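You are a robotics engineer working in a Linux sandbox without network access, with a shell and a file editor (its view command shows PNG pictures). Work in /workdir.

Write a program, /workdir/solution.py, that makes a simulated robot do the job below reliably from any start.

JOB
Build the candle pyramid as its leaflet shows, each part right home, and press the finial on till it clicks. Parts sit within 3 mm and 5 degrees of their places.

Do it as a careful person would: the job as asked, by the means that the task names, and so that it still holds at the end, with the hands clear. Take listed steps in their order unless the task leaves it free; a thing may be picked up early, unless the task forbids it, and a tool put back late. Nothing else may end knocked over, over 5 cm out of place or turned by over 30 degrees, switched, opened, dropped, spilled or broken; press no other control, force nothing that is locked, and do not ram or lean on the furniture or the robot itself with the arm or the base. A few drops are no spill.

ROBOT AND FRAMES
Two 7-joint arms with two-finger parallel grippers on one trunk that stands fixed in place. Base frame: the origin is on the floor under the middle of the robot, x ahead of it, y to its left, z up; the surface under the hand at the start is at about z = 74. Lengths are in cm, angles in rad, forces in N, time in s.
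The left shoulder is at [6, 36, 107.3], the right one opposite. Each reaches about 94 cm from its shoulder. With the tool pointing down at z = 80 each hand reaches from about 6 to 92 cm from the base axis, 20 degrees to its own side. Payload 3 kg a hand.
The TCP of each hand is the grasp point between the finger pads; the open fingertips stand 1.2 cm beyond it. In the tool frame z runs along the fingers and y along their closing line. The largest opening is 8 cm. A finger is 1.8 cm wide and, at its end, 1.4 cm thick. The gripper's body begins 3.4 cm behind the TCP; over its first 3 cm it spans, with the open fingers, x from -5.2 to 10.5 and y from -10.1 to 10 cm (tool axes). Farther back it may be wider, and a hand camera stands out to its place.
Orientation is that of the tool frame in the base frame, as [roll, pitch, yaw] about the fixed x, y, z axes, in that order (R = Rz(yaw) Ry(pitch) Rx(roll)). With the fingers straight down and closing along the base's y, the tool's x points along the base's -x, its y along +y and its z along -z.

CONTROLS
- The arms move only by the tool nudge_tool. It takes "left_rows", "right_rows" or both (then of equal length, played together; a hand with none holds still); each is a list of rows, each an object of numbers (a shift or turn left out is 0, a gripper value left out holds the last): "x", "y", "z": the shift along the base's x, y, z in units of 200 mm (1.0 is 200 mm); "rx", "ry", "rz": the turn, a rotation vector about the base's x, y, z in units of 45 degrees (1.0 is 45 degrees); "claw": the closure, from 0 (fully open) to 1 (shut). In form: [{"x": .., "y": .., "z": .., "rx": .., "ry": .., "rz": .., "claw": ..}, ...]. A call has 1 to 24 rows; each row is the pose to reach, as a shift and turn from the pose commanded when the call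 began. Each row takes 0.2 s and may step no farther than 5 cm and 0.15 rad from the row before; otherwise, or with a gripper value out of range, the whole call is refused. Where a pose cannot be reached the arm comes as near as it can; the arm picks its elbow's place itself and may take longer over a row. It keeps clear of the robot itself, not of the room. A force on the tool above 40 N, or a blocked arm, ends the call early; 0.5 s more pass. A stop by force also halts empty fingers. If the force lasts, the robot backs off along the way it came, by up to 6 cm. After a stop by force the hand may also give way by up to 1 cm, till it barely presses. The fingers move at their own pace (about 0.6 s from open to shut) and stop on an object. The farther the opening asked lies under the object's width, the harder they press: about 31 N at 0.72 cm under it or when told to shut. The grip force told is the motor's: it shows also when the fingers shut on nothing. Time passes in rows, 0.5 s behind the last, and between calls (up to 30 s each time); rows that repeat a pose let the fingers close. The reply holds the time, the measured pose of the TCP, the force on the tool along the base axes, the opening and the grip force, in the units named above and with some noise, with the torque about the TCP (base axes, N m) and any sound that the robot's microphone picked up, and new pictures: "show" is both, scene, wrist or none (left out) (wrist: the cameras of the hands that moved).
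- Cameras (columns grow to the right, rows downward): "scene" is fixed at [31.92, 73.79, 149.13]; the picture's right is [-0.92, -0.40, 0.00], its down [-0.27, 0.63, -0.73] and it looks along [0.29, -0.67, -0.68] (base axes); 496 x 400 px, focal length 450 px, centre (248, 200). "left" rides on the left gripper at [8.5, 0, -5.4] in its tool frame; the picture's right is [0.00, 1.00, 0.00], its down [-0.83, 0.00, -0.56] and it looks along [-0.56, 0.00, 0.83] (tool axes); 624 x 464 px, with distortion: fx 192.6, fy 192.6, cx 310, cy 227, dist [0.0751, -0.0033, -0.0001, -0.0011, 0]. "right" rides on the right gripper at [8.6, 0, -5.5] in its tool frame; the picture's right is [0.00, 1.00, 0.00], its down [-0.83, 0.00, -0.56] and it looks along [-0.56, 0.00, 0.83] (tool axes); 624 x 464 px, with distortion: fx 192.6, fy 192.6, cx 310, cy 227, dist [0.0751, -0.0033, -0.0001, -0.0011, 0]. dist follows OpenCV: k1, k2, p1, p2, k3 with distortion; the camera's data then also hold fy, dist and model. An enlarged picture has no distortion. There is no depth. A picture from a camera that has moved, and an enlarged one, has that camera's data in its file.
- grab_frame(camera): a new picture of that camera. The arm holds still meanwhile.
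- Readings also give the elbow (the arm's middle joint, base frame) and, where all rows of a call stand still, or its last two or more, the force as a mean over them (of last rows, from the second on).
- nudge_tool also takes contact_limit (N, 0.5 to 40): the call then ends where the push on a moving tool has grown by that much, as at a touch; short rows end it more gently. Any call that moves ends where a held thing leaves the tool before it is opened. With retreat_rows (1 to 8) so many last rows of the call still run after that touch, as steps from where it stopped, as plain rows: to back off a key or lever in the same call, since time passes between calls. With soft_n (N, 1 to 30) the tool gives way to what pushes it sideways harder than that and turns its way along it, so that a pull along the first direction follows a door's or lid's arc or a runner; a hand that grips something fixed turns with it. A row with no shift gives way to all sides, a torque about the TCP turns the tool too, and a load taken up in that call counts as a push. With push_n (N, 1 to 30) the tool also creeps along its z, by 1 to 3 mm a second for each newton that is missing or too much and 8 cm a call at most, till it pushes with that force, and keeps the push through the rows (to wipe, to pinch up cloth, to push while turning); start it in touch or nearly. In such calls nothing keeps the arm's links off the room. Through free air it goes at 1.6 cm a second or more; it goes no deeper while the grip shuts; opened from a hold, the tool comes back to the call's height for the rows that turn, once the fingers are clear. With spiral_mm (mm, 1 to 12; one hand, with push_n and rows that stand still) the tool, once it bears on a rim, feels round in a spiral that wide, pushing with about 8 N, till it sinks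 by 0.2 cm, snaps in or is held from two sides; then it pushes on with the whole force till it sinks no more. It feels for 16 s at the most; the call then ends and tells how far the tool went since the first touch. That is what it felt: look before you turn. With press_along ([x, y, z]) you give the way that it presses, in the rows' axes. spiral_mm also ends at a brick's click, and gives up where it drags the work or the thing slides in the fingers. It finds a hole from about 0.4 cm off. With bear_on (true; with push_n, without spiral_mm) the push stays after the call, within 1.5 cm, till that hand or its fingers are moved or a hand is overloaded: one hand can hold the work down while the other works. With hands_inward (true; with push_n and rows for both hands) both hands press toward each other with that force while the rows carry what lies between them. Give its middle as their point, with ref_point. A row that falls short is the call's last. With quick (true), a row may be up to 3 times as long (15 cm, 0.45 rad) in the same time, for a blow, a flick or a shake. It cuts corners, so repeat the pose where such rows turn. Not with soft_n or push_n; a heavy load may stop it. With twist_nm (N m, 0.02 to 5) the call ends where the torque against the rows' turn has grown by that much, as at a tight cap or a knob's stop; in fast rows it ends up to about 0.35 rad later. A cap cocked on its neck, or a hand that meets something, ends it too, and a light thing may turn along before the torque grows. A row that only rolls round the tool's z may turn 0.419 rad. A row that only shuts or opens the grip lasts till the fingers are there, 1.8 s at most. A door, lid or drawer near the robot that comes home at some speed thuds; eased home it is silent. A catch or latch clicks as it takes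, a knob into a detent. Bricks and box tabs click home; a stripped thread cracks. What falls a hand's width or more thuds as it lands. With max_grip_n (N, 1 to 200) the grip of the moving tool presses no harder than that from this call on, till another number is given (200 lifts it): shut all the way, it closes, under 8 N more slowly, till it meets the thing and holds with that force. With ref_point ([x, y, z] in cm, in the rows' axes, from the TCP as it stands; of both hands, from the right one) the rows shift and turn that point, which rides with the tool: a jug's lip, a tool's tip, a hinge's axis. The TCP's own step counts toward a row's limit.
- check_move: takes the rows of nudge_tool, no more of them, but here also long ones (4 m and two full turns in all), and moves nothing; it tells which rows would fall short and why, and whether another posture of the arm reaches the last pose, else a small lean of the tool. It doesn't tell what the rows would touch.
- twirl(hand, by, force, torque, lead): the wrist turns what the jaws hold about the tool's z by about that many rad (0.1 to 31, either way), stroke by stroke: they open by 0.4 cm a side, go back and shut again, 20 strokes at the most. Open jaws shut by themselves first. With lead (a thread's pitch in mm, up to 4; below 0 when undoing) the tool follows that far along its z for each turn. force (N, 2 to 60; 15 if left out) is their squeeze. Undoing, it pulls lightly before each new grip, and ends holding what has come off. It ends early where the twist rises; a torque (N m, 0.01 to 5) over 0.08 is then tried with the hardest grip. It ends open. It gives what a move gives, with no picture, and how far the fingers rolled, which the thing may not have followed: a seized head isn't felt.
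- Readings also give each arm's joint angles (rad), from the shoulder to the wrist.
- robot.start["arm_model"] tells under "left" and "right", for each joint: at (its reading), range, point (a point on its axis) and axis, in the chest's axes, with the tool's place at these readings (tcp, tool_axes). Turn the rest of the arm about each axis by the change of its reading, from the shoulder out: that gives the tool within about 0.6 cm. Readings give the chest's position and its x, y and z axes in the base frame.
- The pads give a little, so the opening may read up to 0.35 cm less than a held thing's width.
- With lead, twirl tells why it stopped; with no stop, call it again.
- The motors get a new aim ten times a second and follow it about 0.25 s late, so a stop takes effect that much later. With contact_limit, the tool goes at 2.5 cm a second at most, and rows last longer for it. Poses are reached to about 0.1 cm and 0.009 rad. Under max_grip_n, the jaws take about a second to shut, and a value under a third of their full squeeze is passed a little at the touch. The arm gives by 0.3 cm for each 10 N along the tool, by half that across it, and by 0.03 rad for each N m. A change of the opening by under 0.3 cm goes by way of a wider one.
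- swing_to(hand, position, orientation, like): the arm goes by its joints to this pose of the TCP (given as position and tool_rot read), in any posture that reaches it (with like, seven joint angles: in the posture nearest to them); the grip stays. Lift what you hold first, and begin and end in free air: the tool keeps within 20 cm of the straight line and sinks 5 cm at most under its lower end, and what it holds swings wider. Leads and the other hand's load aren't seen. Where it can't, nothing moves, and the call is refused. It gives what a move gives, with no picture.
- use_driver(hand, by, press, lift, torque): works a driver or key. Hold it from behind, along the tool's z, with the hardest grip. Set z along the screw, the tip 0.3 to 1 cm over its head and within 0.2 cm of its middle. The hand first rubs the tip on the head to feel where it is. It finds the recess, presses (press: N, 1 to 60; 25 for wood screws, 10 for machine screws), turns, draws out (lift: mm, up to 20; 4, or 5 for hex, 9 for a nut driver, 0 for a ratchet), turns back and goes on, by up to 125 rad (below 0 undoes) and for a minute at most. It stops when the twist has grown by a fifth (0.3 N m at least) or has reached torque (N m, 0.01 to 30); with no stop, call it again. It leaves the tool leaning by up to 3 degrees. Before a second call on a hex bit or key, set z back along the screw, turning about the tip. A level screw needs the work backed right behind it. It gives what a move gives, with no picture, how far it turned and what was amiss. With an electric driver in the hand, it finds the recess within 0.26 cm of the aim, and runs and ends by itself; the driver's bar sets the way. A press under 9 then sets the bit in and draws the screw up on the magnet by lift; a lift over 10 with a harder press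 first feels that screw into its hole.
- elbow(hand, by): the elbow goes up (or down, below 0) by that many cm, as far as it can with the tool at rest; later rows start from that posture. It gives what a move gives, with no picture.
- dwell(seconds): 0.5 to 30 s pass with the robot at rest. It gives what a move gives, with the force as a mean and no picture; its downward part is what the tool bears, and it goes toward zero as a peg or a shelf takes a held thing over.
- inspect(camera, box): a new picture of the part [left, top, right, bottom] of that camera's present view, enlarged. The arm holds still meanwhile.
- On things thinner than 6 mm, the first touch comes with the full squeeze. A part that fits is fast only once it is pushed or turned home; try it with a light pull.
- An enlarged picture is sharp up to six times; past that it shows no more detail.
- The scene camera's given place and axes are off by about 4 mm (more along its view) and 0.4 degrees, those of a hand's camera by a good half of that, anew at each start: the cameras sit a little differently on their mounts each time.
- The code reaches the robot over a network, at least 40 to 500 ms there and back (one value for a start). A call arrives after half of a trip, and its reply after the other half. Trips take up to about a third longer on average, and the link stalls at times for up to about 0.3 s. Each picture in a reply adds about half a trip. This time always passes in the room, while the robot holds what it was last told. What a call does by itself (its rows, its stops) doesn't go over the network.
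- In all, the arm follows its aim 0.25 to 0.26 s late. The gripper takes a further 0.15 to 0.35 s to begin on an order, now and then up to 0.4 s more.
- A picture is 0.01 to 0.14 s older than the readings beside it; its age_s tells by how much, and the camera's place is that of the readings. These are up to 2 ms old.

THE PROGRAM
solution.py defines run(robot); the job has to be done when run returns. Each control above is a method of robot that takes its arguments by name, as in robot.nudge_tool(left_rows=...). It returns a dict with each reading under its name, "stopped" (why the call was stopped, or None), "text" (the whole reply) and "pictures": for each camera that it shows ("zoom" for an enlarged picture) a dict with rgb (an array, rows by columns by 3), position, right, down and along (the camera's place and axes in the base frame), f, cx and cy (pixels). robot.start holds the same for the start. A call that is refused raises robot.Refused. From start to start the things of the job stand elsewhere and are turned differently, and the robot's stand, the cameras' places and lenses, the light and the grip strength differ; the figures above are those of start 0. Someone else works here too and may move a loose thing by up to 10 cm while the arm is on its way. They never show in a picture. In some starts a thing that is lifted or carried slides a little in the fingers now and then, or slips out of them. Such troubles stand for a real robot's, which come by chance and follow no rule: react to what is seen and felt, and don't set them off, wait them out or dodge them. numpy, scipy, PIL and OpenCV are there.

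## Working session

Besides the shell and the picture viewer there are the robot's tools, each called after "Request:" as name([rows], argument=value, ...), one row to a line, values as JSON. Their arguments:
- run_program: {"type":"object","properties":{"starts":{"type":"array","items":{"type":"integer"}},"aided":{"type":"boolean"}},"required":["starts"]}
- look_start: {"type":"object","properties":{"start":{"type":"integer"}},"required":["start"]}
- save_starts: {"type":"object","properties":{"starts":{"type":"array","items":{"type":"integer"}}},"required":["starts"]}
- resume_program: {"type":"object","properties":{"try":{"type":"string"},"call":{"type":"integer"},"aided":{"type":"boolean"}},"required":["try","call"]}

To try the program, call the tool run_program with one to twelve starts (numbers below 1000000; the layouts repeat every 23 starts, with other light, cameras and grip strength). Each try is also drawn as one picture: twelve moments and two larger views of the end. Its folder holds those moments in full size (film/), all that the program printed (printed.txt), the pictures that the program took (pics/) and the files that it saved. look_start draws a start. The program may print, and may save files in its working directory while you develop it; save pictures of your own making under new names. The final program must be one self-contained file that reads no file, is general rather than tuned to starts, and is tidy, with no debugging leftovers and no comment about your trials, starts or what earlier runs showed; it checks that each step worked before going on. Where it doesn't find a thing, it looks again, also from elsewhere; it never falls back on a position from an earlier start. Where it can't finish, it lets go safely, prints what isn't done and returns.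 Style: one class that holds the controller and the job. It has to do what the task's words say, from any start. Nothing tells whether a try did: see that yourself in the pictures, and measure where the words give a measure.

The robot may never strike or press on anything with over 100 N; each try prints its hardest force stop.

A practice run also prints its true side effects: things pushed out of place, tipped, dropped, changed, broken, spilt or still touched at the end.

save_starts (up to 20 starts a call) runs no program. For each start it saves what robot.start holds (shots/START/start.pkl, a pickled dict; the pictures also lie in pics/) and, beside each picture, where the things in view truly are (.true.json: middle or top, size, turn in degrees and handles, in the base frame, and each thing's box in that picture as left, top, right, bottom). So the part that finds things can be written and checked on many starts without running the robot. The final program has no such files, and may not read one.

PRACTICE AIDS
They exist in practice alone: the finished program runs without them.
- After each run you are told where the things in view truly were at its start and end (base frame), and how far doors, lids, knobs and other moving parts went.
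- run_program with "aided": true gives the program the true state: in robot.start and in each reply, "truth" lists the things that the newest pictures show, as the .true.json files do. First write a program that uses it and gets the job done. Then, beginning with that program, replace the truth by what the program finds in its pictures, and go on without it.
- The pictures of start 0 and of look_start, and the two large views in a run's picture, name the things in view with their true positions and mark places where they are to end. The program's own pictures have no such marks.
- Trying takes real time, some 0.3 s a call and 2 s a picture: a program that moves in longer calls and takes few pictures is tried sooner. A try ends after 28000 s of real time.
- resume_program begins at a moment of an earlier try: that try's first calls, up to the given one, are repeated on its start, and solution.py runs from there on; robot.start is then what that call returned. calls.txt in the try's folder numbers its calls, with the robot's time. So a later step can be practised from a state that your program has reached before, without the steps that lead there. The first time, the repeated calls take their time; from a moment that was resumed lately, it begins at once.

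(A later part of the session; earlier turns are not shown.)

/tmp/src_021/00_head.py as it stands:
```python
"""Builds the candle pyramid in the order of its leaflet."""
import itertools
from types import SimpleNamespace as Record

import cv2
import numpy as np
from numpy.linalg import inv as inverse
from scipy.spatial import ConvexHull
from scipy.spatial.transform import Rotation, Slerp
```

```bash
cd /workdir && cat src/00_head.py src/10_geometry.py src/20_parts.py
```

```text
"""Builds the candle pyramid in the order of its leaflet."""
import itertools
import re
from types import SimpleNamespace as Record

import cv2
import numpy as np
from numpy.linalg import inv as inverse
from scipy.spatial import ConvexHull
from scipy.spatial.transform import Rotation, Slerp

# ---------------------------------------------------------------- poses and solids (cm, rad)
UP = np.array([0.0, 0.0, 1.0])


def pose(position=(0, 0, 0), turn=(0, 0, 0)):
    """4x4 pose from a position and a rotation vector."""
    result = np.eye(4)
    result[:3, :3] = cv2.Rodrigues(np.array(turn, float))[0]
    result[:3, 3] = position
    return result


def spin(angle):
    return pose(turn=(0, 0, angle))


def moved(place, points):
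    return points @ place[:3, :3].T + place[:3, 3]


def turn_of(place):
    return Rotation.from_matrix(place[..., :3, :3]).as_rotvec()


def shifted(place, shift=(0, 0, 0), turn=(0, 0, 0)):
    """The pose shifted, and turned about its own origin, along the outer axes."""
    result = pose(turn=turn) @ place
    result[:3, 3] = place[:3, 3] + shift
    return result


def raised(place, height):
    return shifted(place, height * UP)


def length(vectors):
    return np.sqrt(np.square(vectors).sum(-1))


def unit(vectors):
    vectors = np.asarray(vectors, float)
    return vectors / np.maximum(length(vectors), 1e-9)[..., None]


def angle_between(a, b):
    return np.arccos(np.clip((unit(a) * unit(b)).sum(-1), -1, 1))


def turn_between(a, b):
    """The angles by which two poses, or two stacks of poses, are turned against each other."""
    return np.arccos(np.clip(((a[..., :3, :3] * b[..., :3, :3]).sum((-2, -1)) - 1) / 2, -1, 1))


def wrapped(angle, period=2 * np.pi):
    return (angle + period / 2) % period - period / 2


def heading(place):
    return np.arctan2(place[1, 0], place[0, 0])


def levelled(place, direction=UP):
    """The pose turned by the least amount that lays its z axis along the direction."""
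    axis = place[:3, 2]
    return shifted(place, turn=unit(np.cross(axis, direction)) * angle_between(axis, direction))


def polar(radius, angles, height=0.0):
    return np.stack(np.broadcast_arrays(radius * np.cos(angles), radius * np.sin(angles), height), -1)


def circle(radius, corners=24):
    return polar(radius, np.arange(corners) * 2 * np.pi / corners)[:, :2]


def rectangle(x0, x1, y0, y1):
    return [(x0, y0), (x1, y0), (x1, y1), (x0, y1)]


def fractions(span, step):
    count = max(1, int(span / step + 0.537))
    return (np.arange(count) + 0.5) / count


def distance_table(outline):
    """Signed distance to a polygon on a grid, as (table, origin, cell)."""
    cell = max(0.04, np.ptp(outline, axis=0).max() / 160)
    origin = outline.min(0) - 1.5
    shape = ((outline.max(0) + 1.5 - origin) / cell).astype(int) + 1
    grid = origin + cell * np.moveaxis(np.indices(shape), 0, -1)
    nearest, inside = np.full(shape, np.inf), np.zeros(shape, bool)
    for a, b in zip(outline, np.roll(outline, -1, 0)):
        side, offset = b - a, grid - a
        along = np.clip(offset @ side / max(side @ side, 1e-12), 0, 1)
        nearest = np.minimum(nearest, length(offset - along[..., None] * side))
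        left = side[0] * offset[..., 1] - side[1] * offset[..., 0] > 0
        inside ^= ((a[1] <= grid[..., 1]) != (b[1] <= grid[..., 1])) & (left == (side[1] > 0))
    return np.where(inside, -nearest, nearest).astype(np.float32), origin, cell


def make_solid(edges, faces, outline, low, high, lathed, material, place, hollow):
    """edges: rows of point, tangent, two face normals and crease (1 convex, -1 concave, 0 smooth)."""
    def stacked(groups):
        return np.concatenate([np.stack(np.broadcast_arrays(*group), -2).reshape(-1, len(group), 3)
                               for group in groups]) @ place[:3, :3].T

    crease = np.concatenate([np.full(np.prod(np.broadcast(*e[:4]).shape) // 3, e[4]) for e in edges])
    edges, faces = stacked([e[:4] for e in edges]), stacked(faces)
    edges[:, 0] += place[:3, 3]
    faces[:, 0] += place[:3, 3]
    return Record(edges=edges, crease=crease, faces=faces, outline=outline, table=None, low=np.array(low),
                  high=np.array(high), lathed=lathed, material=material, local=inverse(place), hollow=hollow,
                  corners=edges[ConvexHull(edges[:, 0]).vertices, 0])


def crease_of(side, following):
    if angle_between(side, following) < 0.45:
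        return 0
    return 1 if side[0] * following[1] - side[1] * following[0] > 0 else -1


def lathe(material, profile, place=np.eye(4), step=0.2):
    """Solid of revolution about z; the profile runs in (radius, height) from the underside to the top."""
    profile = np.array(profile, float)
    sides = unit(np.diff(profile, axis=0))
    edges, faces = [], []
    for i, (a, b) in enumerate(zip(profile, profile[1:])):
        out, rise = sides[i][1], -sides[i][0]
        if i > 0 and a[0] > 0.05:
            ring = 2 * np.pi * fractions(max(6.3 * a[0], 20 * step), step)
            edges.append((polar(a[0], ring, a[1]), polar(1, ring + np.pi / 2), polar(out, ring, rise),
                          polar(sides[i - 1][1], ring, -sides[i - 1][0]), crease_of(sides[i - 1], sides[i])))
        if abs(out) > 0.1:
            ring, half = 2 * np.pi * fractions(48, 1), np.pi / 48
            line = a + fractions(length(b - a), step)[:, None] * (b - a)
            edges.append((polar(line[:, :1], ring, line[:, 1:]), polar(sides[i][0], ring, sides[i][1]),
                          polar(out, ring - half, rise), polar(out, ring + half, rise), 0))
        for radius, height in a + fractions(length(b - a), 1.6 * step)[:, None] * (b - a):
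            ring = 2 * np.pi * fractions(6.3 * radius, 1.6 * step)
            faces.append((polar(radius, ring, height), polar(out, ring, rise)))
    radius, heights = profile[:, 0].max(), profile[:, 1]
    outline = np.vstack([profile, profile[::-1] * [-1, 1]])
    return make_solid(edges, faces, outline, (-radius, -radius, heights.min()), (radius, radius, heights.max()),
                      True, material, place, False)


def prism(material, outline, bottom, top, place=np.eye(4), step=0.2, hollow=False):
    """A counter-clockwise outline drawn out along z; a hollow one only adds the rims of a hole."""
    outline = np.array(outline, float)
    corners = np.c_[outline, np.zeros(len(outline))]
    sides = np.roll(corners, -1, 0) - corners
    normals = np.cross(unit(sides), UP) * (-1 if hollow else 1)
    heights = (bottom + fractions(top - bottom, step) * (top - bottom))[:, None] * UP
    edges, faces = [], []
    for i, (corner, side, normal) in enumerate(zip(corners, sides, normals)):
        line = corner + fractions(length(side), step)[:, None] * side
        edges += [(line + top * UP, unit(side), normal, UP, 1), (line + bottom * UP, unit(side), normal, -UP, 1)]
        if not hollow:
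            edges.append((corner + heights, UP, normal, normals[i - 1], crease_of(sides[i - 1], side)))
            faces.append((line[::2, None] + heights[::2], normal))
    low, high = outline.min(0), outline.max(0)
    grid = np.array(list(itertools.product(*(a + fractions(b - a, 1.6 * step) * (b - a) for a, b in zip(low, high)))))
    grid = grid[[cv2.pointPolygonTest(outline.astype(np.float32), tuple(p), False) > 0 for p in grid]]
    faces += [(np.c_[grid, np.full(len(grid), z)], way * UP) for z, way in ((top, 1), (bottom, -1))]
    return make_solid(edges, faces, outline, (*low, bottom), (*high, top), False, material, place, hollow)


def block(material, x, y, z, place=np.eye(4), step=0.2):
    return prism(material, rectangle(*x, *y), *z, place, step)


def solid_distance(solid, points):
    """Signed distance of points, given in the solid's own axes."""
    if solid.table is None:
        solid.table = distance_table(solid.outline)
    table, origin, cell = solid.table
    x, y, z = points[..., 0], points[..., 1], points[..., 2]
    u, v = (np.hypot(x, y), z) if solid.lathed else (x, y)
    u, v = (u - origin[0]) / cell + 0.5, (v - origin[1]) / cell + 0.5
    i, j = np.clip(u, 0, table.shape[0] - 1), np.clip(v, 0, table.shape[1] - 1)
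    flat = table[i.astype(int), j.astype(int)] + cell * np.maximum(np.abs(u - i), np.abs(v - j))
    if solid.lathed:
        return flat
    axial = np.maximum(solid.low[2] - z, z - solid.high[2])
    return np.where((flat > 0) & (axial > 0), np.hypot(flat, axial), np.maximum(flat, axial))


def shape_distance(shape, points):
    return np.min([solid_distance(s, moved(s.local, points)) for s in shape.solids], 0)


def make_shape(*solids):
    """Unites solids, leaving out the edges and faces that lie within another of them."""
    shape = Record(solids=[s for s in solids if not s.hollow])
    holes = [s for s in solids if s.hollow]

    def outside(others, points):
        return np.all([np.ones(len(points), bool)] + [solid_distance(o, moved(o.local, points)) > 0 for o in others], 0)

    def rest(solid):
        return [] if solid.hollow else [o for o in shape.solids if o is not solid]

    kept = np.concatenate([outside(rest(s), s.edges[:, 0] - 0.06 * unit(s.edges[:, 2] + s.edges[:, 3])) for s in solids])
    shape.edges = np.concatenate([s.edges for s in solids])[kept]
    shape.crease = np.concatenate([s.crease for s in solids])[kept]
    kept = np.concatenate([outside(rest(s), s.faces[:, 0] + 0.05 * s.faces[:, 1])
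                           & outside(holes, s.faces[:, 0] - 0.05 * s.faces[:, 1]) for s in shape.solids])
    shape.faces = np.concatenate([s.faces for s in shape.solids])[kept]
    shape.materials = np.concatenate([np.full(len(s.faces), s.material) for s in shape.solids])[kept]
    points = shape.edges[:, 0]
    shape.hull = points[ConvexHull(points).vertices]
    shape.middle = (points.min(0) + points.max(0)) / 2
    shape.radius = length(points - shape.middle).max()
    return shape


def hidden(points, eye, bodies):
    """Which points one of the bodies, each a (shape, pose), hides from the eye."""
    result = np.zeros(len(points), bool)
    rays = eye - points
    reach = length(rays)
    rays = rays / reach[:, None]
    for shape, place in bodies:
        offset = moved(place, shape.middle) - points
        along = np.clip((offset * rays).sum(1), 0, reach)
        passing = np.flatnonzero((length(offset - along[:, None] * rays) < shape.radius) & ~result)
        for solid in shape.solids if len(passing) else ():
            local = solid.local @ inverse(place)
            start, way = moved(local, points[passing]), rays[passing] @ local[:3, :3].T + 1e-9
            ends = np.stack([(solid.low - start) / way, (solid.high - start) / way])
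            enter, leave = np.maximum(ends.min(0).max(1), 0.05), np.minimum(ends.max(0).min(1), reach[passing] - 2.5)
            hit = np.flatnonzero(enter < leave)
            if len(hit):
                steps = enter[hit, None] + (leave - enter)[hit, None] * fractions(14, 1)
                depth = solid_distance(solid, start[hit, None] + steps[..., None] * way[hit, None]).min(1)
                result[passing[hit[depth < -0.035]]] = True
    return result


def outline_points(shape, place, eye, others=(), most=500):
    """Indices of the edge samples that show as lines from the eye."""
    sight = moved(inverse(place), eye) - shape.edges[:, 0]
    a, b = ((sight * shape.edges[:, k]).sum(1) > 0 for k in (2, 3))
    index = np.flatnonzero(np.where(a & b, shape.crease != 0, (a ^ b) & (shape.crease >= 0)))
    if len(index) > most:
        index = index[np.linspace(0, len(index) - 1, most).astype(int)]
    return index[~hidden(moved(place, shape.edges[index, 0]), eye, [(shape, place), *others])]


# ---------------------------------------------------------------- the things of the job
PALE, OAK, WALNUT, CHERRY, RED, FIR, BRASS, WHITE, FELT, TABLE, PAPER, STEEL = range(12)
ACROSS_X = pose(turn=np.full(3, 2 * np.pi / 3 / np.sqrt(3)))    # draws a (y, z) outline out along x
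ACROSS_Y = pose(turn=(np.pi / 2, 0, 0))                         # draws an (x, z) outline out along y
BASE_TOP, DISC_TOP, SHAFT_TOP, HUB_TOP, TRAY_TOP = 2.19, 0.77, 14.08, 1.8, 0.9
CUPS = [(x, y, BASE_TOP) for x in (-5.53, 5.53) for y in (-6.59, 6.59)]
PEGS = [spin(k * 2 * np.pi / 3) @ pose((4, 0, DISC_TOP)) for k in range(3)]
SOCKETS = [spin(k * np.pi / 3) @ pose((2, 0, HUB_TOP)) for k in range(6)]
SQUARE = np.array(rectangle(-0.36, 0.36, -0.36, 0.36))


def turned(material, *profile, place=np.eye(4), step=0.2):
    """A lathed solid with flat ends, from its profile as radius, height, radius, height, ..."""
    corners = np.reshape(profile, (-1, 2))
    return lathe(material, np.vstack([corners[0] * (0, 1), corners, corners[-1] * (0, 1)]), place, step)


def bore(radius, bottom, top, x=0.0):
    return prism(WALNUT, circle(radius, 12), bottom, top, pose((x, 0, 0)), hollow=True)


def base_shape():
    angles = np.arange(96) * np.pi / 48
    rim = polar(10.3 + 0.55 * np.abs(np.cos(8 * angles)), angles)[:, :2]
    cups = [turned(BRASS, 1.48, 0, 1.48, .17, .93, .17, .93, 1.45, .98, 1.45, .98, 1.6, .725, 1.6, .725, .2,
                   place=pose(cup)) for cup in CUPS]
    return make_shape(prism(WALNUT, rim, 0, .72, step=.35), turned(WALNUT, 10.3, .7, 10.3, BASE_TOP, step=.35), *cups,
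                      turned(BRASS, 1.2, 0, 1.2, .19, .39, .19, .39, 2.88, .29, 2.98, place=pose((0, 0, BASE_TOP))),
                      bore(.52, .8, BASE_TOP, -7.8), bore(.52, .8, BASE_TOP, 7.8))


def turntable_shape():
    return make_shape(turned(PALE, 5.79, 0, 5.79, DISC_TOP, step=.25),
                      turned(PALE, 1.29, DISC_TOP, 1.1, 1.12, 1.1, 3.39, .6, 4, .6, SHAFT_TOP),
                      turned(BRASS, .328, SHAFT_TOP, .328, 16.89, .25, 16.97), bore(.43, 0, 3),
                      *[turned(PALE, .3, 0, .3, 1.04, .22, 1.12, place=peg) for peg in PEGS])


def pillar_shape():
    half = np.reshape([.38, 0, .484, .12, .484, 1.34, .885, 1.34, .885, 2.15, .57, 2.43, .85, 2.79, .6, 3.25, .85, 5,
                       .896, 6.845], (-1, 2))
    return make_shape(turned(CHERRY, *half, *(half[-2::-1] * (1, -1) + (0, 13.69))))


def bar_shape():
    end, middle = polar(1.6, np.linspace(-2.29, 2.29, 17)) + (7.81, 0, 0), polar(1.8, np.linspace(.73, 2.41, 8))
    half = np.vstack([end, middle])[:, :2]
    return make_shape(prism(WALNUT, np.vstack([half, -half]), 0, 1.38),
                      bore(.553, 0, 1.38, -7.81), bore(.7, 0, 1.38), bore(.553, 0, 1.38, 7.81))


def vane_shape():
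    half = np.reshape([3.2, .55, 7.37, 2, 8.4, 2.18, 9.05, 2.01, 9.66, 1.69, 10.24, .98], (-1, 2))
    blade = np.vstack([half * (1, -1), (10.47, 0), half[::-1]])
    return make_shape(block(PALE, (-.54, 3.27), (-.58, .58), (0, 1.15), step=.15),
                      block(PALE, (-.33, .33), (-.33, .33), (-1.29, .05), step=.12),
                      prism(PALE, blade, -.115, .115, pose((0, 0, .57), (np.pi / 6, 0, 0))))


def tray_shape(*racks):
    return make_shape(block(FELT, (-16, 16), (-12.5, 12.5), (0, TRAY_TOP), step=.45),
                      *[block(OAK, x, y, (TRAY_TOP - .05, top), step=.3) for x, y, top in racks])


def make_kind(name, shape, period, mark, material, rests=(), count=1):
    """period: the turn about z after which it looks the same (0 if round); mark: a point within its main
    material; rests: the (roll, pitch) in degrees in which it can lie, apart from upright."""
    rests = [pose(turn=Rotation.from_euler('xy', rest, degrees=True).as_rotvec()) for rest in [(0, 0), *rests]]
    return Record(name=name, shape=shape, period=period, mark=np.array(mark, float), material=material, rests=rests,
                  count=count, key=None, tray=None, slots=[], carrier=None)


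def detail(shape, inside):
    """The part of a shape whose points pass a test."""
    edges, faces = inside(shape.edges[:, 0]), inside(shape.faces[:, 0])
    return Record(edges=shape.edges[edges], crease=shape.crease[edges], faces=shape.faces[faces],
                  materials=shape.materials[faces], middle=shape.middle, radius=shape.radius)


BASE = make_kind('base', base_shape(), np.pi, (0, 8, BASE_TOP), WALNUT)
TURNTABLE = make_kind('turntable', turntable_shape(), 2 * np.pi / 3, (-3, 0, DISC_TOP), PALE, [(0, 108)])
TREE = make_kind('fir tree', make_shape(
    turned(PALE, 1.1, 0, 1.1, 1.58), bore(.35, 0, 1),
    turned(FIR, 1.49, 1.58, .7, 2.88, 1.195, 2.88, .5, 4.18, .84, 4.18, .04, 5.99)), 0, (0, 0, 2.6), FIR,
    [(0, 103)])
TOADSTOOL = make_kind('toadstool', make_shape(
    turned(WHITE, 1.1, 0, 1.1, 1.42, .95, 1.45, .72, 3.08), bore(.35, 0, 1),
    turned(RED, 1.445, 3.08, 1.39, 3.56, 1.14, 4.05, .85, 4.3, .45, 4.5)), 0, (0, 0, 3.6), RED, [(0, 84)])
ACORN = make_kind('acorn', make_shape(
    turned(WALNUT, 1.1, 0, 1.1, 1.38, .72, 1.4, 1.38, 2.16, 1.37, 2.82), bore(.35, 0, 1),
    turned(CHERRY, 1.22, 2.82, 1.23, 3.89, .785, 4.56, .1, 5.25)), 0, (0, 0, 3.7), CHERRY, [(0, 91)])
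CANDLE = make_kind('candle', make_shape(turned(RED, .6, 0, .694, .09, .694, 5.75, .15, 6.5)), 0, (0, 0, 3), RED,
                   [(0, 90)], 4)
PILLAR = make_kind('pillar', pillar_shape(), 0, (0, 0, 6.85), CHERRY, [(0, 90)], 2)
BAR = make_kind('bridge bar', bar_shape(), np.pi, (3.5, 0, .7), WALNUT, [(90, 0)])
HUB = make_kind('hub', make_shape(
    turned(CHERRY, 2.895, 0, 2.895, HUB_TOP), bore(.374, 0, HUB_TOP),
    *[prism(CHERRY, SQUARE, -1.4, 0, socket, .12, hollow=True) for socket in SOCKETS]), np.pi / 3, (0, 0, .9), CHERRY,
    [(0, 90)])
VANE = make_kind('vane', vane_shape(), 2 * np.pi, (7.6, 0, .57), PALE, [(-37, 8), (-80, -6), (155, 4), (102, -6)], 6)
FINIAL = make_kind('finial', make_shape(
    turned(WALNUT, 1.1, 0, 1.09, .43, .8, .7, 1.11, 1.5, 1.08, 2.41, .68, 2.88, .18, 3.41), bore(.39, 0, 1)), 0,
    (0, 0, 1.7), WALNUT, [(0, 90)])
CANDLE_TRAY = make_kind('candle tray', tray_shape(((10.5, 13.5), (-11, 11), 2.4), ((-3, 7.5), (-9.5, -6.5), 2.4)),
                        2 * np.pi, (0, 0, TRAY_TOP), FELT)
VANE_TRAY = make_kind('vane tray', tray_shape(((-15, 15), (8.8, 11.2), 2.72)), 2 * np.pi, (0, 0, TRAY_TOP), FELT)
LEAFLET = make_kind('leaflet', make_shape(
    prism(PAPER, [(0, 0), (19.8, 0), (12.5, 27.3), (-.2, .5)], -21, 21, ACROSS_Y, .6)), 2 * np.pi, (1, 0, 4), PAPER)

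# What tells how a thing is turned, and where the racks hold parts.
TURNTABLE.key = detail(TURNTABLE.shape, lambda p: (np.abs(length(p[:, :2]) - 4) < .4) & (p[:, 2] > DISC_TOP / 2))
HUB.key = detail(HUB.shape, lambda p: (np.abs(length(p[:, :2]) - 2) < .6) & (p[:, 2] > HUB_TOP / 2))
for tray in CANDLE_TRAY, VANE_TRAY:
    tray.key = detail(tray.shape, lambda p: p[:, 2] > TRAY_TOP + .3)
CANDLE.tray, CANDLE.slots = CANDLE_TRAY, [pose((12, 5.5 * k - 8.25, TRAY_TOP)) for k in range(4)]
PILLAR.tray, PILLAR.slots = CANDLE_TRAY, [pose((x, -8, 1.05)) for x in (-.45, 5.55)]
VANE.tray = VANE_TRAY
VANE.slots = [pose((5.2 * k - 13, 10, 2.74), (0, 0, -np.pi / 2)) @ pose(turn=(0, .05, 0)) for k in range(6)]
```

```bash
cd /workdir && cat src/25_maps.py src/30_edges.py src/40_search.py
```

```text
# ---------------------------------------------------------------- height maps of the table
TABLE_HEIGHT = 74.0
MAP_ORIGIN, MAP_CELL, MAP_SHAPE = np.array([20.0, -75.0]), 0.25, (400, 640)
MAP_SPOTS = (MAP_ORIGIN + MAP_CELL * np.moveaxis(np.indices(MAP_SHAPE), 0, -1)).astype(np.float32)


def cells_of(points):
    return tuple(np.clip((points[..., k] - MAP_ORIGIN[k]) / MAP_CELL + 0.5, 0, MAP_SHAPE[k] - 1).astype(np.int32)
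                 for k in (0, 1))


def height_at(heights, points):
    return heights[cells_of(points)]


def disc(radius):
    span = np.arange(-int(radius / MAP_CELL + 0.5), int(radius / MAP_CELL + 0.5) + 1) * MAP_CELL
    return np.uint8(np.hypot(span, span[:, None]) <= radius + MAP_CELL / 2)


def height_map(bodies, ground, ceiling=np.inf):
    """The top of the bodies over each cell, leaving out the solids that reach above the ceiling."""
    heights = np.full(MAP_SHAPE, -np.inf, np.float32)
    for shape, place in bodies:
        for solid in shape.solids:
            points = moved(place, np.vstack([solid.faces[:, 0], solid.edges[:, 0]]))
            if points[:, 2].max() < ceiling:
                np.maximum.at(heights, cells_of(points), points[:, 2])
    return np.maximum(cv2.morphologyEx(np.maximum(heights, 0), cv2.MORPH_CLOSE, np.ones((5, 5))), ground)


# ---------------------------------------------------------------- fitting a shape to pictures
def pixels_of(view, points):
    """Image coordinates and depths of points in a view."""
    local = (points - view.place[:3, 3]) @ view.place[:3, :3]
    depth = np.maximum(local[..., 2], 0.5)
    return view.f * local[..., :2] / depth[..., None] + view.centre, depth


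def in_picture(view, pixels, border=2):
    return np.all((pixels >= border) & (pixels <= np.array(view.image.shape[1::-1]) - 1 - border), -1)


def sampled(image, pixels):
    flat = pixels.reshape(-1, pixels.shape[-2], 2).astype(np.float32)
    values = cv2.remap(image, flat, None, cv2.INTER_LINEAR, borderMode=cv2.BORDER_REPLICATE)
    return values.reshape(pixels.shape[:-1] + image.shape[2:])


def edge_matches(view, shape, place, index, reach):
    """The strongest picture edges within reach (cm) across each of the shape's edge samples."""
    points = moved(place, shape.edges[index, 0])
    pixels, depth = pixels_of(view, points)
    along = pixels_of(view, points + 0.01 * shape.edges[index, 1] @ place[:3, :3].T)[0] - pixels
    good = in_picture(view, pixels, 4) & (length(along) * depth / view.f > 0.0025)
    if good.sum() < 6:
        return None
    points, pixels, along, cell = points[good], pixels[good], unit(along[good]), depth[good] / view.f
    across = along[:, ::-1] * [-1, 1]
    stride = max(1.0, reach / np.median(cell) / 24)
    count = int(reach / np.median(cell) / stride) + 4
    offsets = np.arange(-count, count + 1) * stride
    line = pixels[:, None] + offsets[:, None] * across[:, None]
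    tones = np.mean([sampled(view.image, line + k * 1.5 * along[:, None]) for k in (-1, 0, 1)], 0)
    slope = length(tones[:, 2:] - tones[:, :-2])
    before, peak, after = slope[:, :-2], slope[:, 1:-1], slope[:, 2:]
    strength = peak / (tones[:, 2:-2].mean(-1) + 40) * ((peak > before) & (peak >= after))
    found = offsets[2:-2] + stride * 0.5 * (before - after) / np.minimum(before + after - 2 * peak, -1e-6)
    best = np.argsort(-strength, 1)[:, :5]
    strength, found = np.take_along_axis(strength, best, 1), np.take_along_axis(found, best, 1)
    normals = np.c_[across, -((pixels - view.centre) * across).sum(1) / view.f] @ view.place[:3, :3].T
    return Record(points=points, normals=normals, offsets=found * cell[:, None], cell=cell, index=index[good],
                  weights=strength ** 2 / (strength ** 2 + 0.09 ** 2))


def nearest_edges(matches, expected, spread):
    """Soft choice of each sample's edge around the expected offset, as (offset, weight)."""
    spread = np.maximum(spread, 0.7 * matches.cell)
    likely = matches.weights * np.exp(-0.5 * ((matches.offsets - expected[:, None]) / spread[:, None]) ** 2)
    sharp = likely ** 2
    offset = (sharp * matches.offsets).sum(1) / np.maximum(sharp.sum(1), 1e-12)
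    return offset, likely.max(1) ** 2 / (likely.max(1) + 0.1) / (spread / 0.02) ** 2


def joined(records):
    return Record(**{key: np.concatenate([vars(r)[key] for r in records]) for key in vars(records[0])})


def pose_rates(matches, origin):
    """How each sample moves across its edge when the shape shifts, or turns about the origin."""
    return np.c_[matches.normals, np.cross(matches.points - origin, matches.normals)]


def solve_matches(matches, rates, stiffness, drift, first, last):
    """The step that best lays the samples on their edges, held back by a prior."""
    step = np.zeros(rates.shape[1])
    for spread in np.geomspace(first, last, 6):
        offset, weight = nearest_edges(matches, rates @ step, spread)
        weighted = rates.T * weight / 0.06 ** 2
        firmness = weighted @ rates + stiffness
        step = np.linalg.solve(firmness, weighted @ offset - stiffness @ drift)
    return step, firmness


def fit_shape(shape, start, views, others, reach, spreads, about=None):
    """Refines a pose on the views' edges. spreads: how far it may shift along and turn about the axes of a
    pose, by default those of the base frame through its middle."""
    first = middle = pose(moved(start, shape.middle)) if about is None else about
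    basis, centring = np.kron(np.eye(2), first[:3, :3]), inverse(start) @ first
    stiffness = basis @ np.diag(1 / np.square(spreads)) @ basis.T
    place, fine = start, False
    for attempt in itertools.count():
        if attempt == 0 or fine:
            shown = [outline_points(shape, place, v.place[:3, 3], [*others, *v.hands]) for v in views]
        found = [edge_matches(v, shape, place, index, reach) for v, index in zip(views, shown)]
        if not any(found):
            return Record(place=start, quality=0.0, qualities=[0.0] * len(views), doubt=np.inf)
        matches = joined([m for m in found if m])
        rates = pose_rates(matches, middle[:3, 3])
        drift = np.r_[middle[:3, 3] - first[:3, 3], turn_of(middle @ inverse(first))]
        step, firmness = solve_matches(matches, rates, stiffness, drift, reach / 2, max(reach / 6, 0.015))
        origin, middle = middle[:3, 3], shifted(middle, step[:3], step[3:])
        place = middle @ inverse(centring)
        if fine:
            break
        fine, reach = reach < 0.2, reach / 1.8

    def quality(m):
        miss = np.abs(m.offsets - (pose_rates(m, origin) @ step)[:, None])
        return (m.weights * np.exp(-0.5 * (miss / np.maximum(0.035, 0.9 * m.cell[:, None])) ** 2)).max(1).mean()

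    return Record(place=place, quality=quality(matches), qualities=[quality(m) if m else 0.0 for m in found],
                  doubt=np.sqrt(np.linalg.eigvalsh(np.linalg.inv(firmness)[:3, :3]).max()), found=found)


def calibrate(arms, views, base):
    """Finds from the base's edges how the cameras sit on the hands and how the arms lie to each other; updates
    the arms and the views, and returns the base's pose."""
    stiffness = np.diag(1 / np.square([2, 2, .2, .003, .003, .1, *[.25, .25, .5, .005, .005, .005] * 2, .06, .06, .06]))
    total = np.r_[np.zeros(6), np.ravel([(a.correction[:3, 3], turn_of(a.correction)) for a in arms]), arms[1].shift]
    for reach in 1, .7, .5, .3, .2, .12, .1:
        found, rates = [], []
        for view in views:
            eye, k = view.place[:3, 3], view.arm is arms[1]
            matches = edge_matches(view, BASE.shape, base, outline_points(BASE.shape, base, eye, view.hands), reach)
            if matches:
                camera = -pose_rates(matches, eye) @ np.kron(np.eye(2), view.place[:3, :3])
                rates.append(np.c_[pose_rates(matches, base[:3, 3]), camera * (1 - k), camera * k, -matches.normals * k])
                found.append(matches)
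        step, _ = solve_matches(joined(found), np.vstack(rates), stiffness, total, reach / 2, max(reach / 6, 0.015))
        total, base = total + step, shifted(base, step[:3], step[3:6])
        arms[0].correction, arms[1].correction = (pose(*values) for values in total[6:18].reshape(2, 2, 3))
        arms[1].shift = total[18:]
        for view in views:
            view.place = shifted(view.given @ view.arm.correction, view.arm.shift)
    for arm in arms:
        own = [view for view in views if view.arm is arm]
        rates = np.vstack([np.c_[view.reading[:3, :3], np.eye(3)] for view in own] + [0.1 * np.eye(6)[3:]])
        offsets = np.ravel([view.given[:3, 3] - view.reading[:3, 3] for view in own] + [np.zeros(3)])
        arm.bias = np.linalg.lstsq(rates, offsets, rcond=None)[0][3:]
    return base


# ---------------------------------------------------------------- finding a thing in pictures
# Each material's log tones against those of the table top: three means, then three spreads.
TONES = np.array([[.31, -.11, .25, .05, .07, .35], [.44, -.31, -.05, .05, .06, .35], [.47, -.07, -.50, .08, .06, .35],
                  [.69, -.33, -.35, .08, .07, .35], [1.1, .00, -.85, .20, .08, .35], [-.32, -.30, -.45, .10, .08, .35],
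                  [.50, -.85, -.25, .09, .22, .50], [.26, .03, .05, .04, .04, .35], [.17, .15, .00, .04, .04, .30],
                  [.00, .00, -.05, .04, .04, .30], [.22, .06, .40, .04, .04, .25]])
TONE_LOW, TONE_CELL, TONE_BINS = np.array([-.6, -1.4, -2.2]), np.array([.032, .032, .22]), (64, 58, 16)
HEADINGS = 8


def affinity_table():
    """For each material and colour code, how well the colour suits it compared with the best material."""
    tones = TONE_LOW + TONE_CELL * (np.indices(TONE_BINS).reshape(3, -1).T + 0.5)
    density = np.array([(1 + np.square((tones - t[:3]) / t[3:]).sum(1) / 5) ** -4 for t in TONES])
    return np.sqrt(density / np.maximum(density.max(0), 0.03)).astype(np.float32)


AFFINITY = affinity_table()


def log_tones(rgb):
    """Red and blue against green, and green itself, as logarithms."""
    red, green, blue = np.moveaxis(np.log(np.asarray(rgb, np.float32) + 6), -1, 0)
    return np.stack([red - green, blue - green, green], -1)


def table_tone(views):
    """The tone of the green table top, as the commonest greenish one."""
    tones = np.concatenate([log_tones(v.image[::4, ::4]).reshape(-1, 3) for v in views])
    tone = np.median(tones[np.argsort(tones[:, 0])[:len(tones) // 6]], 0)
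    for _ in range(3):
        tone = np.median(tones[length(tones[:, :2] - tone[:2]) < 0.08], 0)
    return tone


def colour_codes(view):
    if view.codes is None:
        cells = ((log_tones(view.image) - view.arm.tone - TONE_LOW) / TONE_CELL).astype(np.int32)
        view.codes = np.ravel_multi_index(tuple(np.moveaxis(cells, -1, 0)), TONE_BINS, 'clip').astype(np.uint16)
    return view.codes


def ridge_maps(view):
    """For each heading of an edge's normal, the distance to the nearest such edge in quarter pixels."""
    if view.ridges is None:
        tones = np.log(np.float32(view.image) + 25)
        gx, gy = (cv2.Sobel(tones, cv2.CV_32F, dx, 1 - dx) / 8 for dx in (1, 0))
        xx, xy, yy = (gx * gx).sum(-1), (gx * gy).sum(-1), (gy * gy).sum(-1)
        angle, slope = 0.5 * np.arctan2(2 * xy, xx - yy), 4000 * np.sqrt(xx + yy)
        ridges = cv2.Canny(np.int16(slope * np.cos(angle)), np.int16(slope * np.sin(angle)), 90, 170, L2gradient=True)
        masks = [(ridges == 0) | (np.abs(wrapped(angle - k * np.pi / HEADINGS, np.pi)) > 0.34) for k in range(HEADINGS)]
        view.ridges = np.uint8([np.minimum(4 * cv2.distanceTransform(np.uint8(m), cv2.DIST_L2, 3), 255) for m in masks])
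    return view.ridges


def painted(view, bodies):
    """An image in which each pixel has a bit set for each material of the bodies that lies in its line of sight."""
    layers = {}
    for shape, place in bodies:
        for solid in shape.solids:
            pixels, depth = pixels_of(view, moved(place, solid.corners))
            if np.sum(depth > 1) > 2:
                hull = cv2.convexHull(np.int32(np.clip(pixels[depth > 1], -3000, 3000)))
                layer = layers.setdefault(solid.material, np.zeros(view.image.shape[:2], np.uint8))
                cv2.fillConvexPoly(layer, hull, 1)
    return sum((np.uint16(cv2.dilate(layer, np.ones((3, 3)))) << material for material, layer in layers.items()),
               np.zeros(view.image.shape[:2], np.uint16))


def mark_known(views, bodies, covers=()):
    """Notes in the views which pixels the known bodies claim, and which are clear of the hands and the covers."""
    for view in views:
        view.claimed = painted(view, [*bodies, *view.hands])
        view.clear = (view.claimed >> STEEL == 0) & (painted(view, covers) == 0)
        view.clear[[0, -1]] = view.clear[:, [0, -1]] = False


def few(count, most):
    return np.random.default_rng(0).permutation(count)[:most]


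def read_pixels(view, local):
    """Row, column and whether it is seen, for points in the camera's axes."""
    pixels = view.f * local[..., :2] / np.maximum(local[..., 2:], 0.5) + view.centre + 0.5
    column, row = (np.clip(pixels[..., k], 0, view.image.shape[1 - k] - 1).astype(np.int32) for k in (0, 1))
    return row, column, view.clear[row, column]


def colour_evidence(view, material, row, column):
    """A colour that a known thing accounts for counts for less."""
    return AFFINITY[material, colour_codes(view)[row, column]] * (1 - 0.5 * (view.claimed[row, column] >> material & 1))


def likeness(shape, poses, views, blur=None, samples=40):
    """How well the views show the shape at each pose: by its colours and, given a blur (cm), its edges too."""
    index = few(len(shape.faces), samples)
    faces, materials = shape.faces[index].astype(np.float32), shape.materials[index]
    index = few(len(shape.edges), 700)
    edges, crease = shape.edges[index].astype(np.float32), shape.crease[index]
    sums = np.zeros((4, len(poses)))
    for view in views:
        local = (inverse(view.place) @ poses).astype(np.float32)
        middle = local[:, :3, :3] @ shape.middle + local[:, :3, 3]
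        near = np.flatnonzero(in_picture(view, view.f * middle[:, :2] / np.maximum(middle[:, 2:], 0.5) + view.centre,
                                         -0.5 * view.f * shape.radius / np.maximum(middle[:, 2:], 5)))
        turns, shifts = local[near, :3, :3].transpose(0, 2, 1), local[near, :3, 3]
        eyes = -np.einsum('nij,nj->ni', turns, shifts)

        def facing(samples, k):
            return eyes @ samples[:, k].T - (samples[:, 0] * samples[:, k]).sum(1)

        row, column, seen = read_pixels(view, faces[:, 0] @ turns + shifts[:, None])
        weight = seen * np.maximum(facing(faces, 1), 0) / length(eyes)[:, None]
        sums[:2, near] += (weight * colour_evidence(view, materials, row, column)).sum(1), weight.sum(1)
        if blur:
            a, b = facing(edges, 2) > 0, facing(edges, 3) > 0
            n, k = np.nonzero(np.where(a & b, crease != 0, (a ^ b) & (crease >= 0)))
            points, along = (edges[k, :2] @ turns[n]).transpose(1, 0, 2)
            points = points + shifts[n]
            along = along[:, :2] * points[:, 2:] - points[:, :2] * along[:, 2:]
            way = np.rint(np.arctan2(along[:, 0], -along[:, 1]) * HEADINGS / np.pi).astype(int) % HEADINGS
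            row, column, seen = read_pixels(view, points)
            miss = ridge_maps(view)[way, row, column] * points[:, 2] / (4 * view.f * blur)
            weight = seen * np.where(a & b, 0.4, 1.0)[n, k]
            sums[2:, near] += np.bincount(n, weight / (1 + miss ** 2), len(near)), np.bincount(n, weight, len(near))
    colour = sums[0] / (sums[1] + samples / 25)
    return colour * (sums[2] / (sums[3] + 8) if blur else 1)


def settled(shape, poses, floor):
    """The poses, each raised or lowered till the shape rests on the floor map."""
    points = np.vstack([shape.hull[few(len(shape.hull), 90)], shape.edges[few(len(shape.edges), 40), 0]])
    points = points @ poses[:, :3, :3].transpose(0, 2, 1) + poses[:, None, :3, 3]
    poses = poses.copy()
    poses[:, 2, 3] += (height_at(floor, points) - points[..., 2]).max(1)
    return poses


def jiggled(shape, poses, spread, spin_spread, count, random):
    """For each pose, itself and count - 1 others near it."""
    turns = random.normal(size=(len(poses), count, 3)) * spread / shape.radius
    turns[..., :2] *= random.random((len(poses), count, 1)) < 0.5
    own = random.normal(size=(len(poses), count, 1)) * spin_spread * UP
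    shifts = random.normal(size=turns.shape) * spread * 0.7
    turns[:, 0] = own[:, 0] = shifts[:, 0] = 0
    result = np.repeat(poses, count, 0)
    middles = result[:, :3, :3] @ shape.middle + result[:, :3, 3] + shifts.reshape(-1, 3)
    outer, inner = (Rotation.from_rotvec(t.reshape(-1, 3)).as_matrix() for t in (turns, own))
    result[:, :3, :3] = outer @ result[:, :3, :3] @ inner
    result[:, :3, 3] = middles - result[:, :3, :3] @ shape.middle
    return result


def distinct(kind, poses, scores, count):
    """Indices of the best poses that differ in place or, for up to three at a place, in attitude."""
    marks, chosen = poses[:, :3, :3] @ kind.mark + poses[:, :3, 3], []
    axes = poses[:, :3, 2] if kind.period < 3 else poses[:, :3, :3].reshape(-1, 9) / 1.4
    for i in np.argsort(-scores):
        close = [j for j in chosen if length(marks[i] - marks[j]) < 0.6 * kind.shape.radius]
        if len(close) < 3 and all(length(axes[i] - axes[j]) > 0.45 for j in close):
            chosen.append(i)
        if len(chosen) == count:
            break
    return chosen


def polished(kind, poses, views, spread, floor=None):
    """The poses after a random search near each, on the floor map if there is one; the best first."""
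    random = np.random.default_rng(0)
    for spread in np.geomspace(spread, 0.12, 9):
        poses = jiggled(kind.shape, poses, spread, 0.6 * spread * kind.period * (kind.period < 3.2), 28, random)
        poses = poses if floor is None else settled(kind.shape, poses, floor)
        scores = likeness(kind.shape, poses, views, max(spread, 0.18), 70).reshape(-1, 28)
        poses = poses[28 * np.arange(len(scores)) + scores.argmax(1)]
    return [poses[i] for i in distinct(kind, poses, scores.max(1), len(poses))]


def guesses(kind, views, floor, area, count):
    """Likely poses of a kind of thing that rests on the floor map within the area's cells, best first."""
    shape, stride = kind.shape, max(2, int(kind.shape.radius / 2.5))
    spots = MAP_ORIGIN + MAP_CELL * stride * np.argwhere(area[::stride, ::stride])
    seeds, scores = [], []
    for rest in kind.rests:
        period = kind.period if abs(rest[2, 2]) > 0.99 and kind.period < 4 else 2 * np.pi
        attitudes = np.array([spin(2 * np.pi * k / 20) @ rest for k in range(max(1, round(20 * period / 2 / np.pi)))])
        attitudes[:, :3, 3] = -attitudes[:, :3, :3] @ kind.mark
        marks = np.c_[spots, height_at(floor, spots) - moved(attitudes[0], shape.hull)[:, 2].min()]
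        sums = np.zeros((2, len(marks)))
        for view in views:
            row, column, seen = read_pixels(view, moved(inverse(view.place), marks))
            sums += seen * colour_evidence(view, kind.material, row, column), seen
        likely = sums[0] / (sums[1] + 0.2)
        marks = marks[np.argsort(-likely)[:min(900, np.sum(likely > 0.3))]]
        poses = np.tile(attitudes, (len(marks), 1, 1, 1))
        poses[..., :3, 3] += marks[:, None]
        score = likeness(shape, poses.reshape(-1, 4, 4), views).reshape(poses.shape[:2])
        best = np.arange(len(marks))[:, None], np.argsort(-score, 1)[:, :2]
        seeds += list(poses[best].reshape(-1, 4, 4))
        scores += list(score[best].ravel())
    if not seeds:
        return []
    poses = np.array(seeds)[np.argsort(scores)[-1500:]]
    spread = 0.25 + 0.07 * shape.radius
    poses = poses[distinct(kind, poses, likeness(shape, poses, views, spread), count)]
    return polished(kind, poses, views, 1.3 * spread, floor)[:count]


def colour_match(shape, place, views, others):
    """The share of the shape's visible faces that has the right colour, and how much of them is visible."""
    index = few(len(shape.faces), 4000)
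    points = moved(place, shape.faces[index, 0])
    index = index[np.any([in_picture(view, pixels_of(view, points)[0]) for view in views], 0)][:240]
    points, normals = moved(place, shape.faces[index, 0]), shape.faces[index, 1] @ place[:3, :3].T
    sums = np.array([0, 2.0])
    for view in views:
        eye = view.place[:3, 3]
        row, column, _ = read_pixels(view, moved(inverse(view.place), points))
        weight = np.maximum((unit(eye - points) * normals).sum(1), 0) * in_picture(view, pixels_of(view, points)[0])
        weight[weight > 0] *= ~hidden(points[weight > 0], eye, [(shape, place), *others, *view.hands])
        sums += weight @ AFFINITY[shape.materials[index], colour_codes(view)[row, column]], weight.sum()
    return sums[0] / sums[1], sums[1] / 60


def judged_fit(shape, start, views, others, spreads, about=None, reach=0.5):
    """A fit in the views that show the shape best, with a score from its edges and its colours."""
    def worth(view):
        pixels, depth = pixels_of(view, points)
        shown = in_picture(view, pixels) & ~hidden(points, view.place[:3, 3], [*others, *view.hands])
        return np.mean(shown * view.f / depth)

    points = moved(start, shape.faces[few(len(shape.faces), 16), 0])
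    views = sorted(views, key=worth)[-5:] if len(views) > 5 else views
    fit = fit_shape(shape, start, views, others, reach, spreads, about)
    colour, fit.shown = colour_match(shape, fit.place, views, others)
    fit.score = fit.quality * colour
    return fit


def coincides(shape, place, bodies):
    """Whether much of the shape lies within another like it, or within a small thing."""
    points = moved(place, shape.faces[few(len(shape.faces), 60), 0])
    return any(np.mean(shape_distance(other, moved(inverse(where), points)) < 0.35) > 0.4
               for other, where in bodies if other is shape or other.radius < 10)


def shares(views, points, *materials):
    """For each material, the share of the views that show it at the points."""
    sums = np.zeros((len(materials) + 1, *points.shape[:-1]), np.float32)
    for view in views:
        row, column, seen = read_pixels(view, moved(np.float32(inverse(view.place)), points))
        codes = colour_codes(view)[row, column]
        sums += [seen * (AFFINITY[material, codes] > 0.7) for material in materials] + [seen]
    return sums[:-1] / np.maximum(sums[-1], 1)


def map_points(height):
    return np.dstack([MAP_SPOTS, np.full(MAP_SHAPE, height, np.float32)])


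def patches(mask, radius, least):
    """The cells, as (column, row), of each patch of a mask that is that wide and has that many cells."""
    _, labels, stats, _ = cv2.connectedComponentsWithStats(cv2.morphologyEx(np.uint8(mask), cv2.MORPH_OPEN, disc(radius)))
    return [cv2.findNonZero(np.uint8(labels == k)) for k in 1 + np.flatnonzero(stats[1:, cv2.CC_STAT_AREA] >= least)]


def table_cells(views, ground):
    """The cells within the outline of the green table top."""
    green = patches(shares(views, map_points(ground), TABLE)[0] > 0.45, 0.75, 500)
    if not green:
        raise RuntimeError('the table is not in sight')
    return cv2.fillConvexPoly(np.zeros(MAP_SHAPE, np.uint8), cv2.convexHull(np.vstack(green)), 1) > 0


def tray_guesses(kind, views, ground, table):
    """Poses of a tray on the patches of felt, the best first."""
    poses = []
    for cells in patches(table & (shares(views, map_points(ground + TRAY_TOP), FELT)[0] > 0.3), 0.5, 3000):
        corners = MAP_ORIGIN + MAP_CELL * cv2.boxPoints(cv2.minAreaRect(cells))[:, ::-1]
        for k in range(4):
            x, y = corners[k - 1] - corners[k], corners[k - 3] - corners[k]
            for along, across in (x, y), (y, x):
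                middle = corners[k] + 16 * unit(along) + 12.5 * unit(across)
                poses += [pose((*middle, ground), (0, 0, np.arctan2(*way[::-1]))) for way in (along, -along)]
    if not poses:
        return []
    scores = likeness(kind.key, np.array(poses), views, samples=200) * likeness(kind.shape, np.array(poses), views, 0.5)
    return [poses[k] for k in np.argsort(-scores)[:3]]


def surface_heights(view, second, ground):
    """For each pixel of a view, the height at which a second view shows the same texture; infinite if at none."""
    def texture(image):
        tones = np.log(np.float32(image).sum(-1) + 30)
        tones -= cv2.blur(tones, (15, 15))
        return tones / np.sqrt(cv2.blur(tones * tones, (15, 15)) + 1e-4)

    pixels = np.dstack(np.indices(view.clear.shape)[::-1])[::2, ::2]
    rays = np.dstack([(pixels - view.centre) / view.f, np.ones(pixels.shape[:2])]) @ view.place[:3, :3].T
    own, other = texture(view.image)[::2, ::2], texture(second.image) * second.clear
    eye, levels = view.place[:3, 3], ground + np.arange(-1, 16, 0.3)
    matches = np.array([
        cv2.blur(own * sampled(other, pixels_of(second, eye + rays * (level - eye[2]) / rays[..., 2:])[0]), (9, 9))
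        for level in levels])
    heights = np.float32(np.where(matches.max(0) > 0.6, levels[matches.argmax(0)], np.inf))
    return cv2.resize(cv2.medianBlur(heights, 5), view.clear.shape[::-1], interpolation=cv2.INTER_NEAREST)


def clutter_map(views, ground, table):
    """The heights of the things on the table that nothing known accounts for, carved by the sight of bare table
    and of lower surfaces."""
    cells = np.argwhere(cv2.erode(np.uint8(table), disc(2))[::2, ::2]) * 2
    heights = np.full(MAP_SHAPE, ground, np.float32)
    for height in ground + np.arange(0.6, 12):
        points = np.c_[MAP_SPOTS[tuple(cells.T)], np.full(len(cells), height)]
        bare, strange = np.zeros((2, len(cells)), int)
        for view in views:
            row, column, seen = read_pixels(view, moved(inverse(view.place), points))
            plain = AFFINITY[[[TABLE], [FELT]], colour_codes(view)[row, column]].max(0) > 0.5
            bare += seen & (plain | (view.surface is not None and view.surface[row, column] < height - 0.6))
            strange += seen * ~plain * np.where(view.claimed[row, column] & ~np.uint16(1 << FELT), -1, 2)
        cells = cells[(bare == 0) & (strange > 0)]
        heights[tuple(cells.T)] = height + 0.7
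    return cv2.morphologyEx(cv2.dilate(heights, np.ones((2, 2))), cv2.MORPH_OPEN, np.ones((5, 5)))
```

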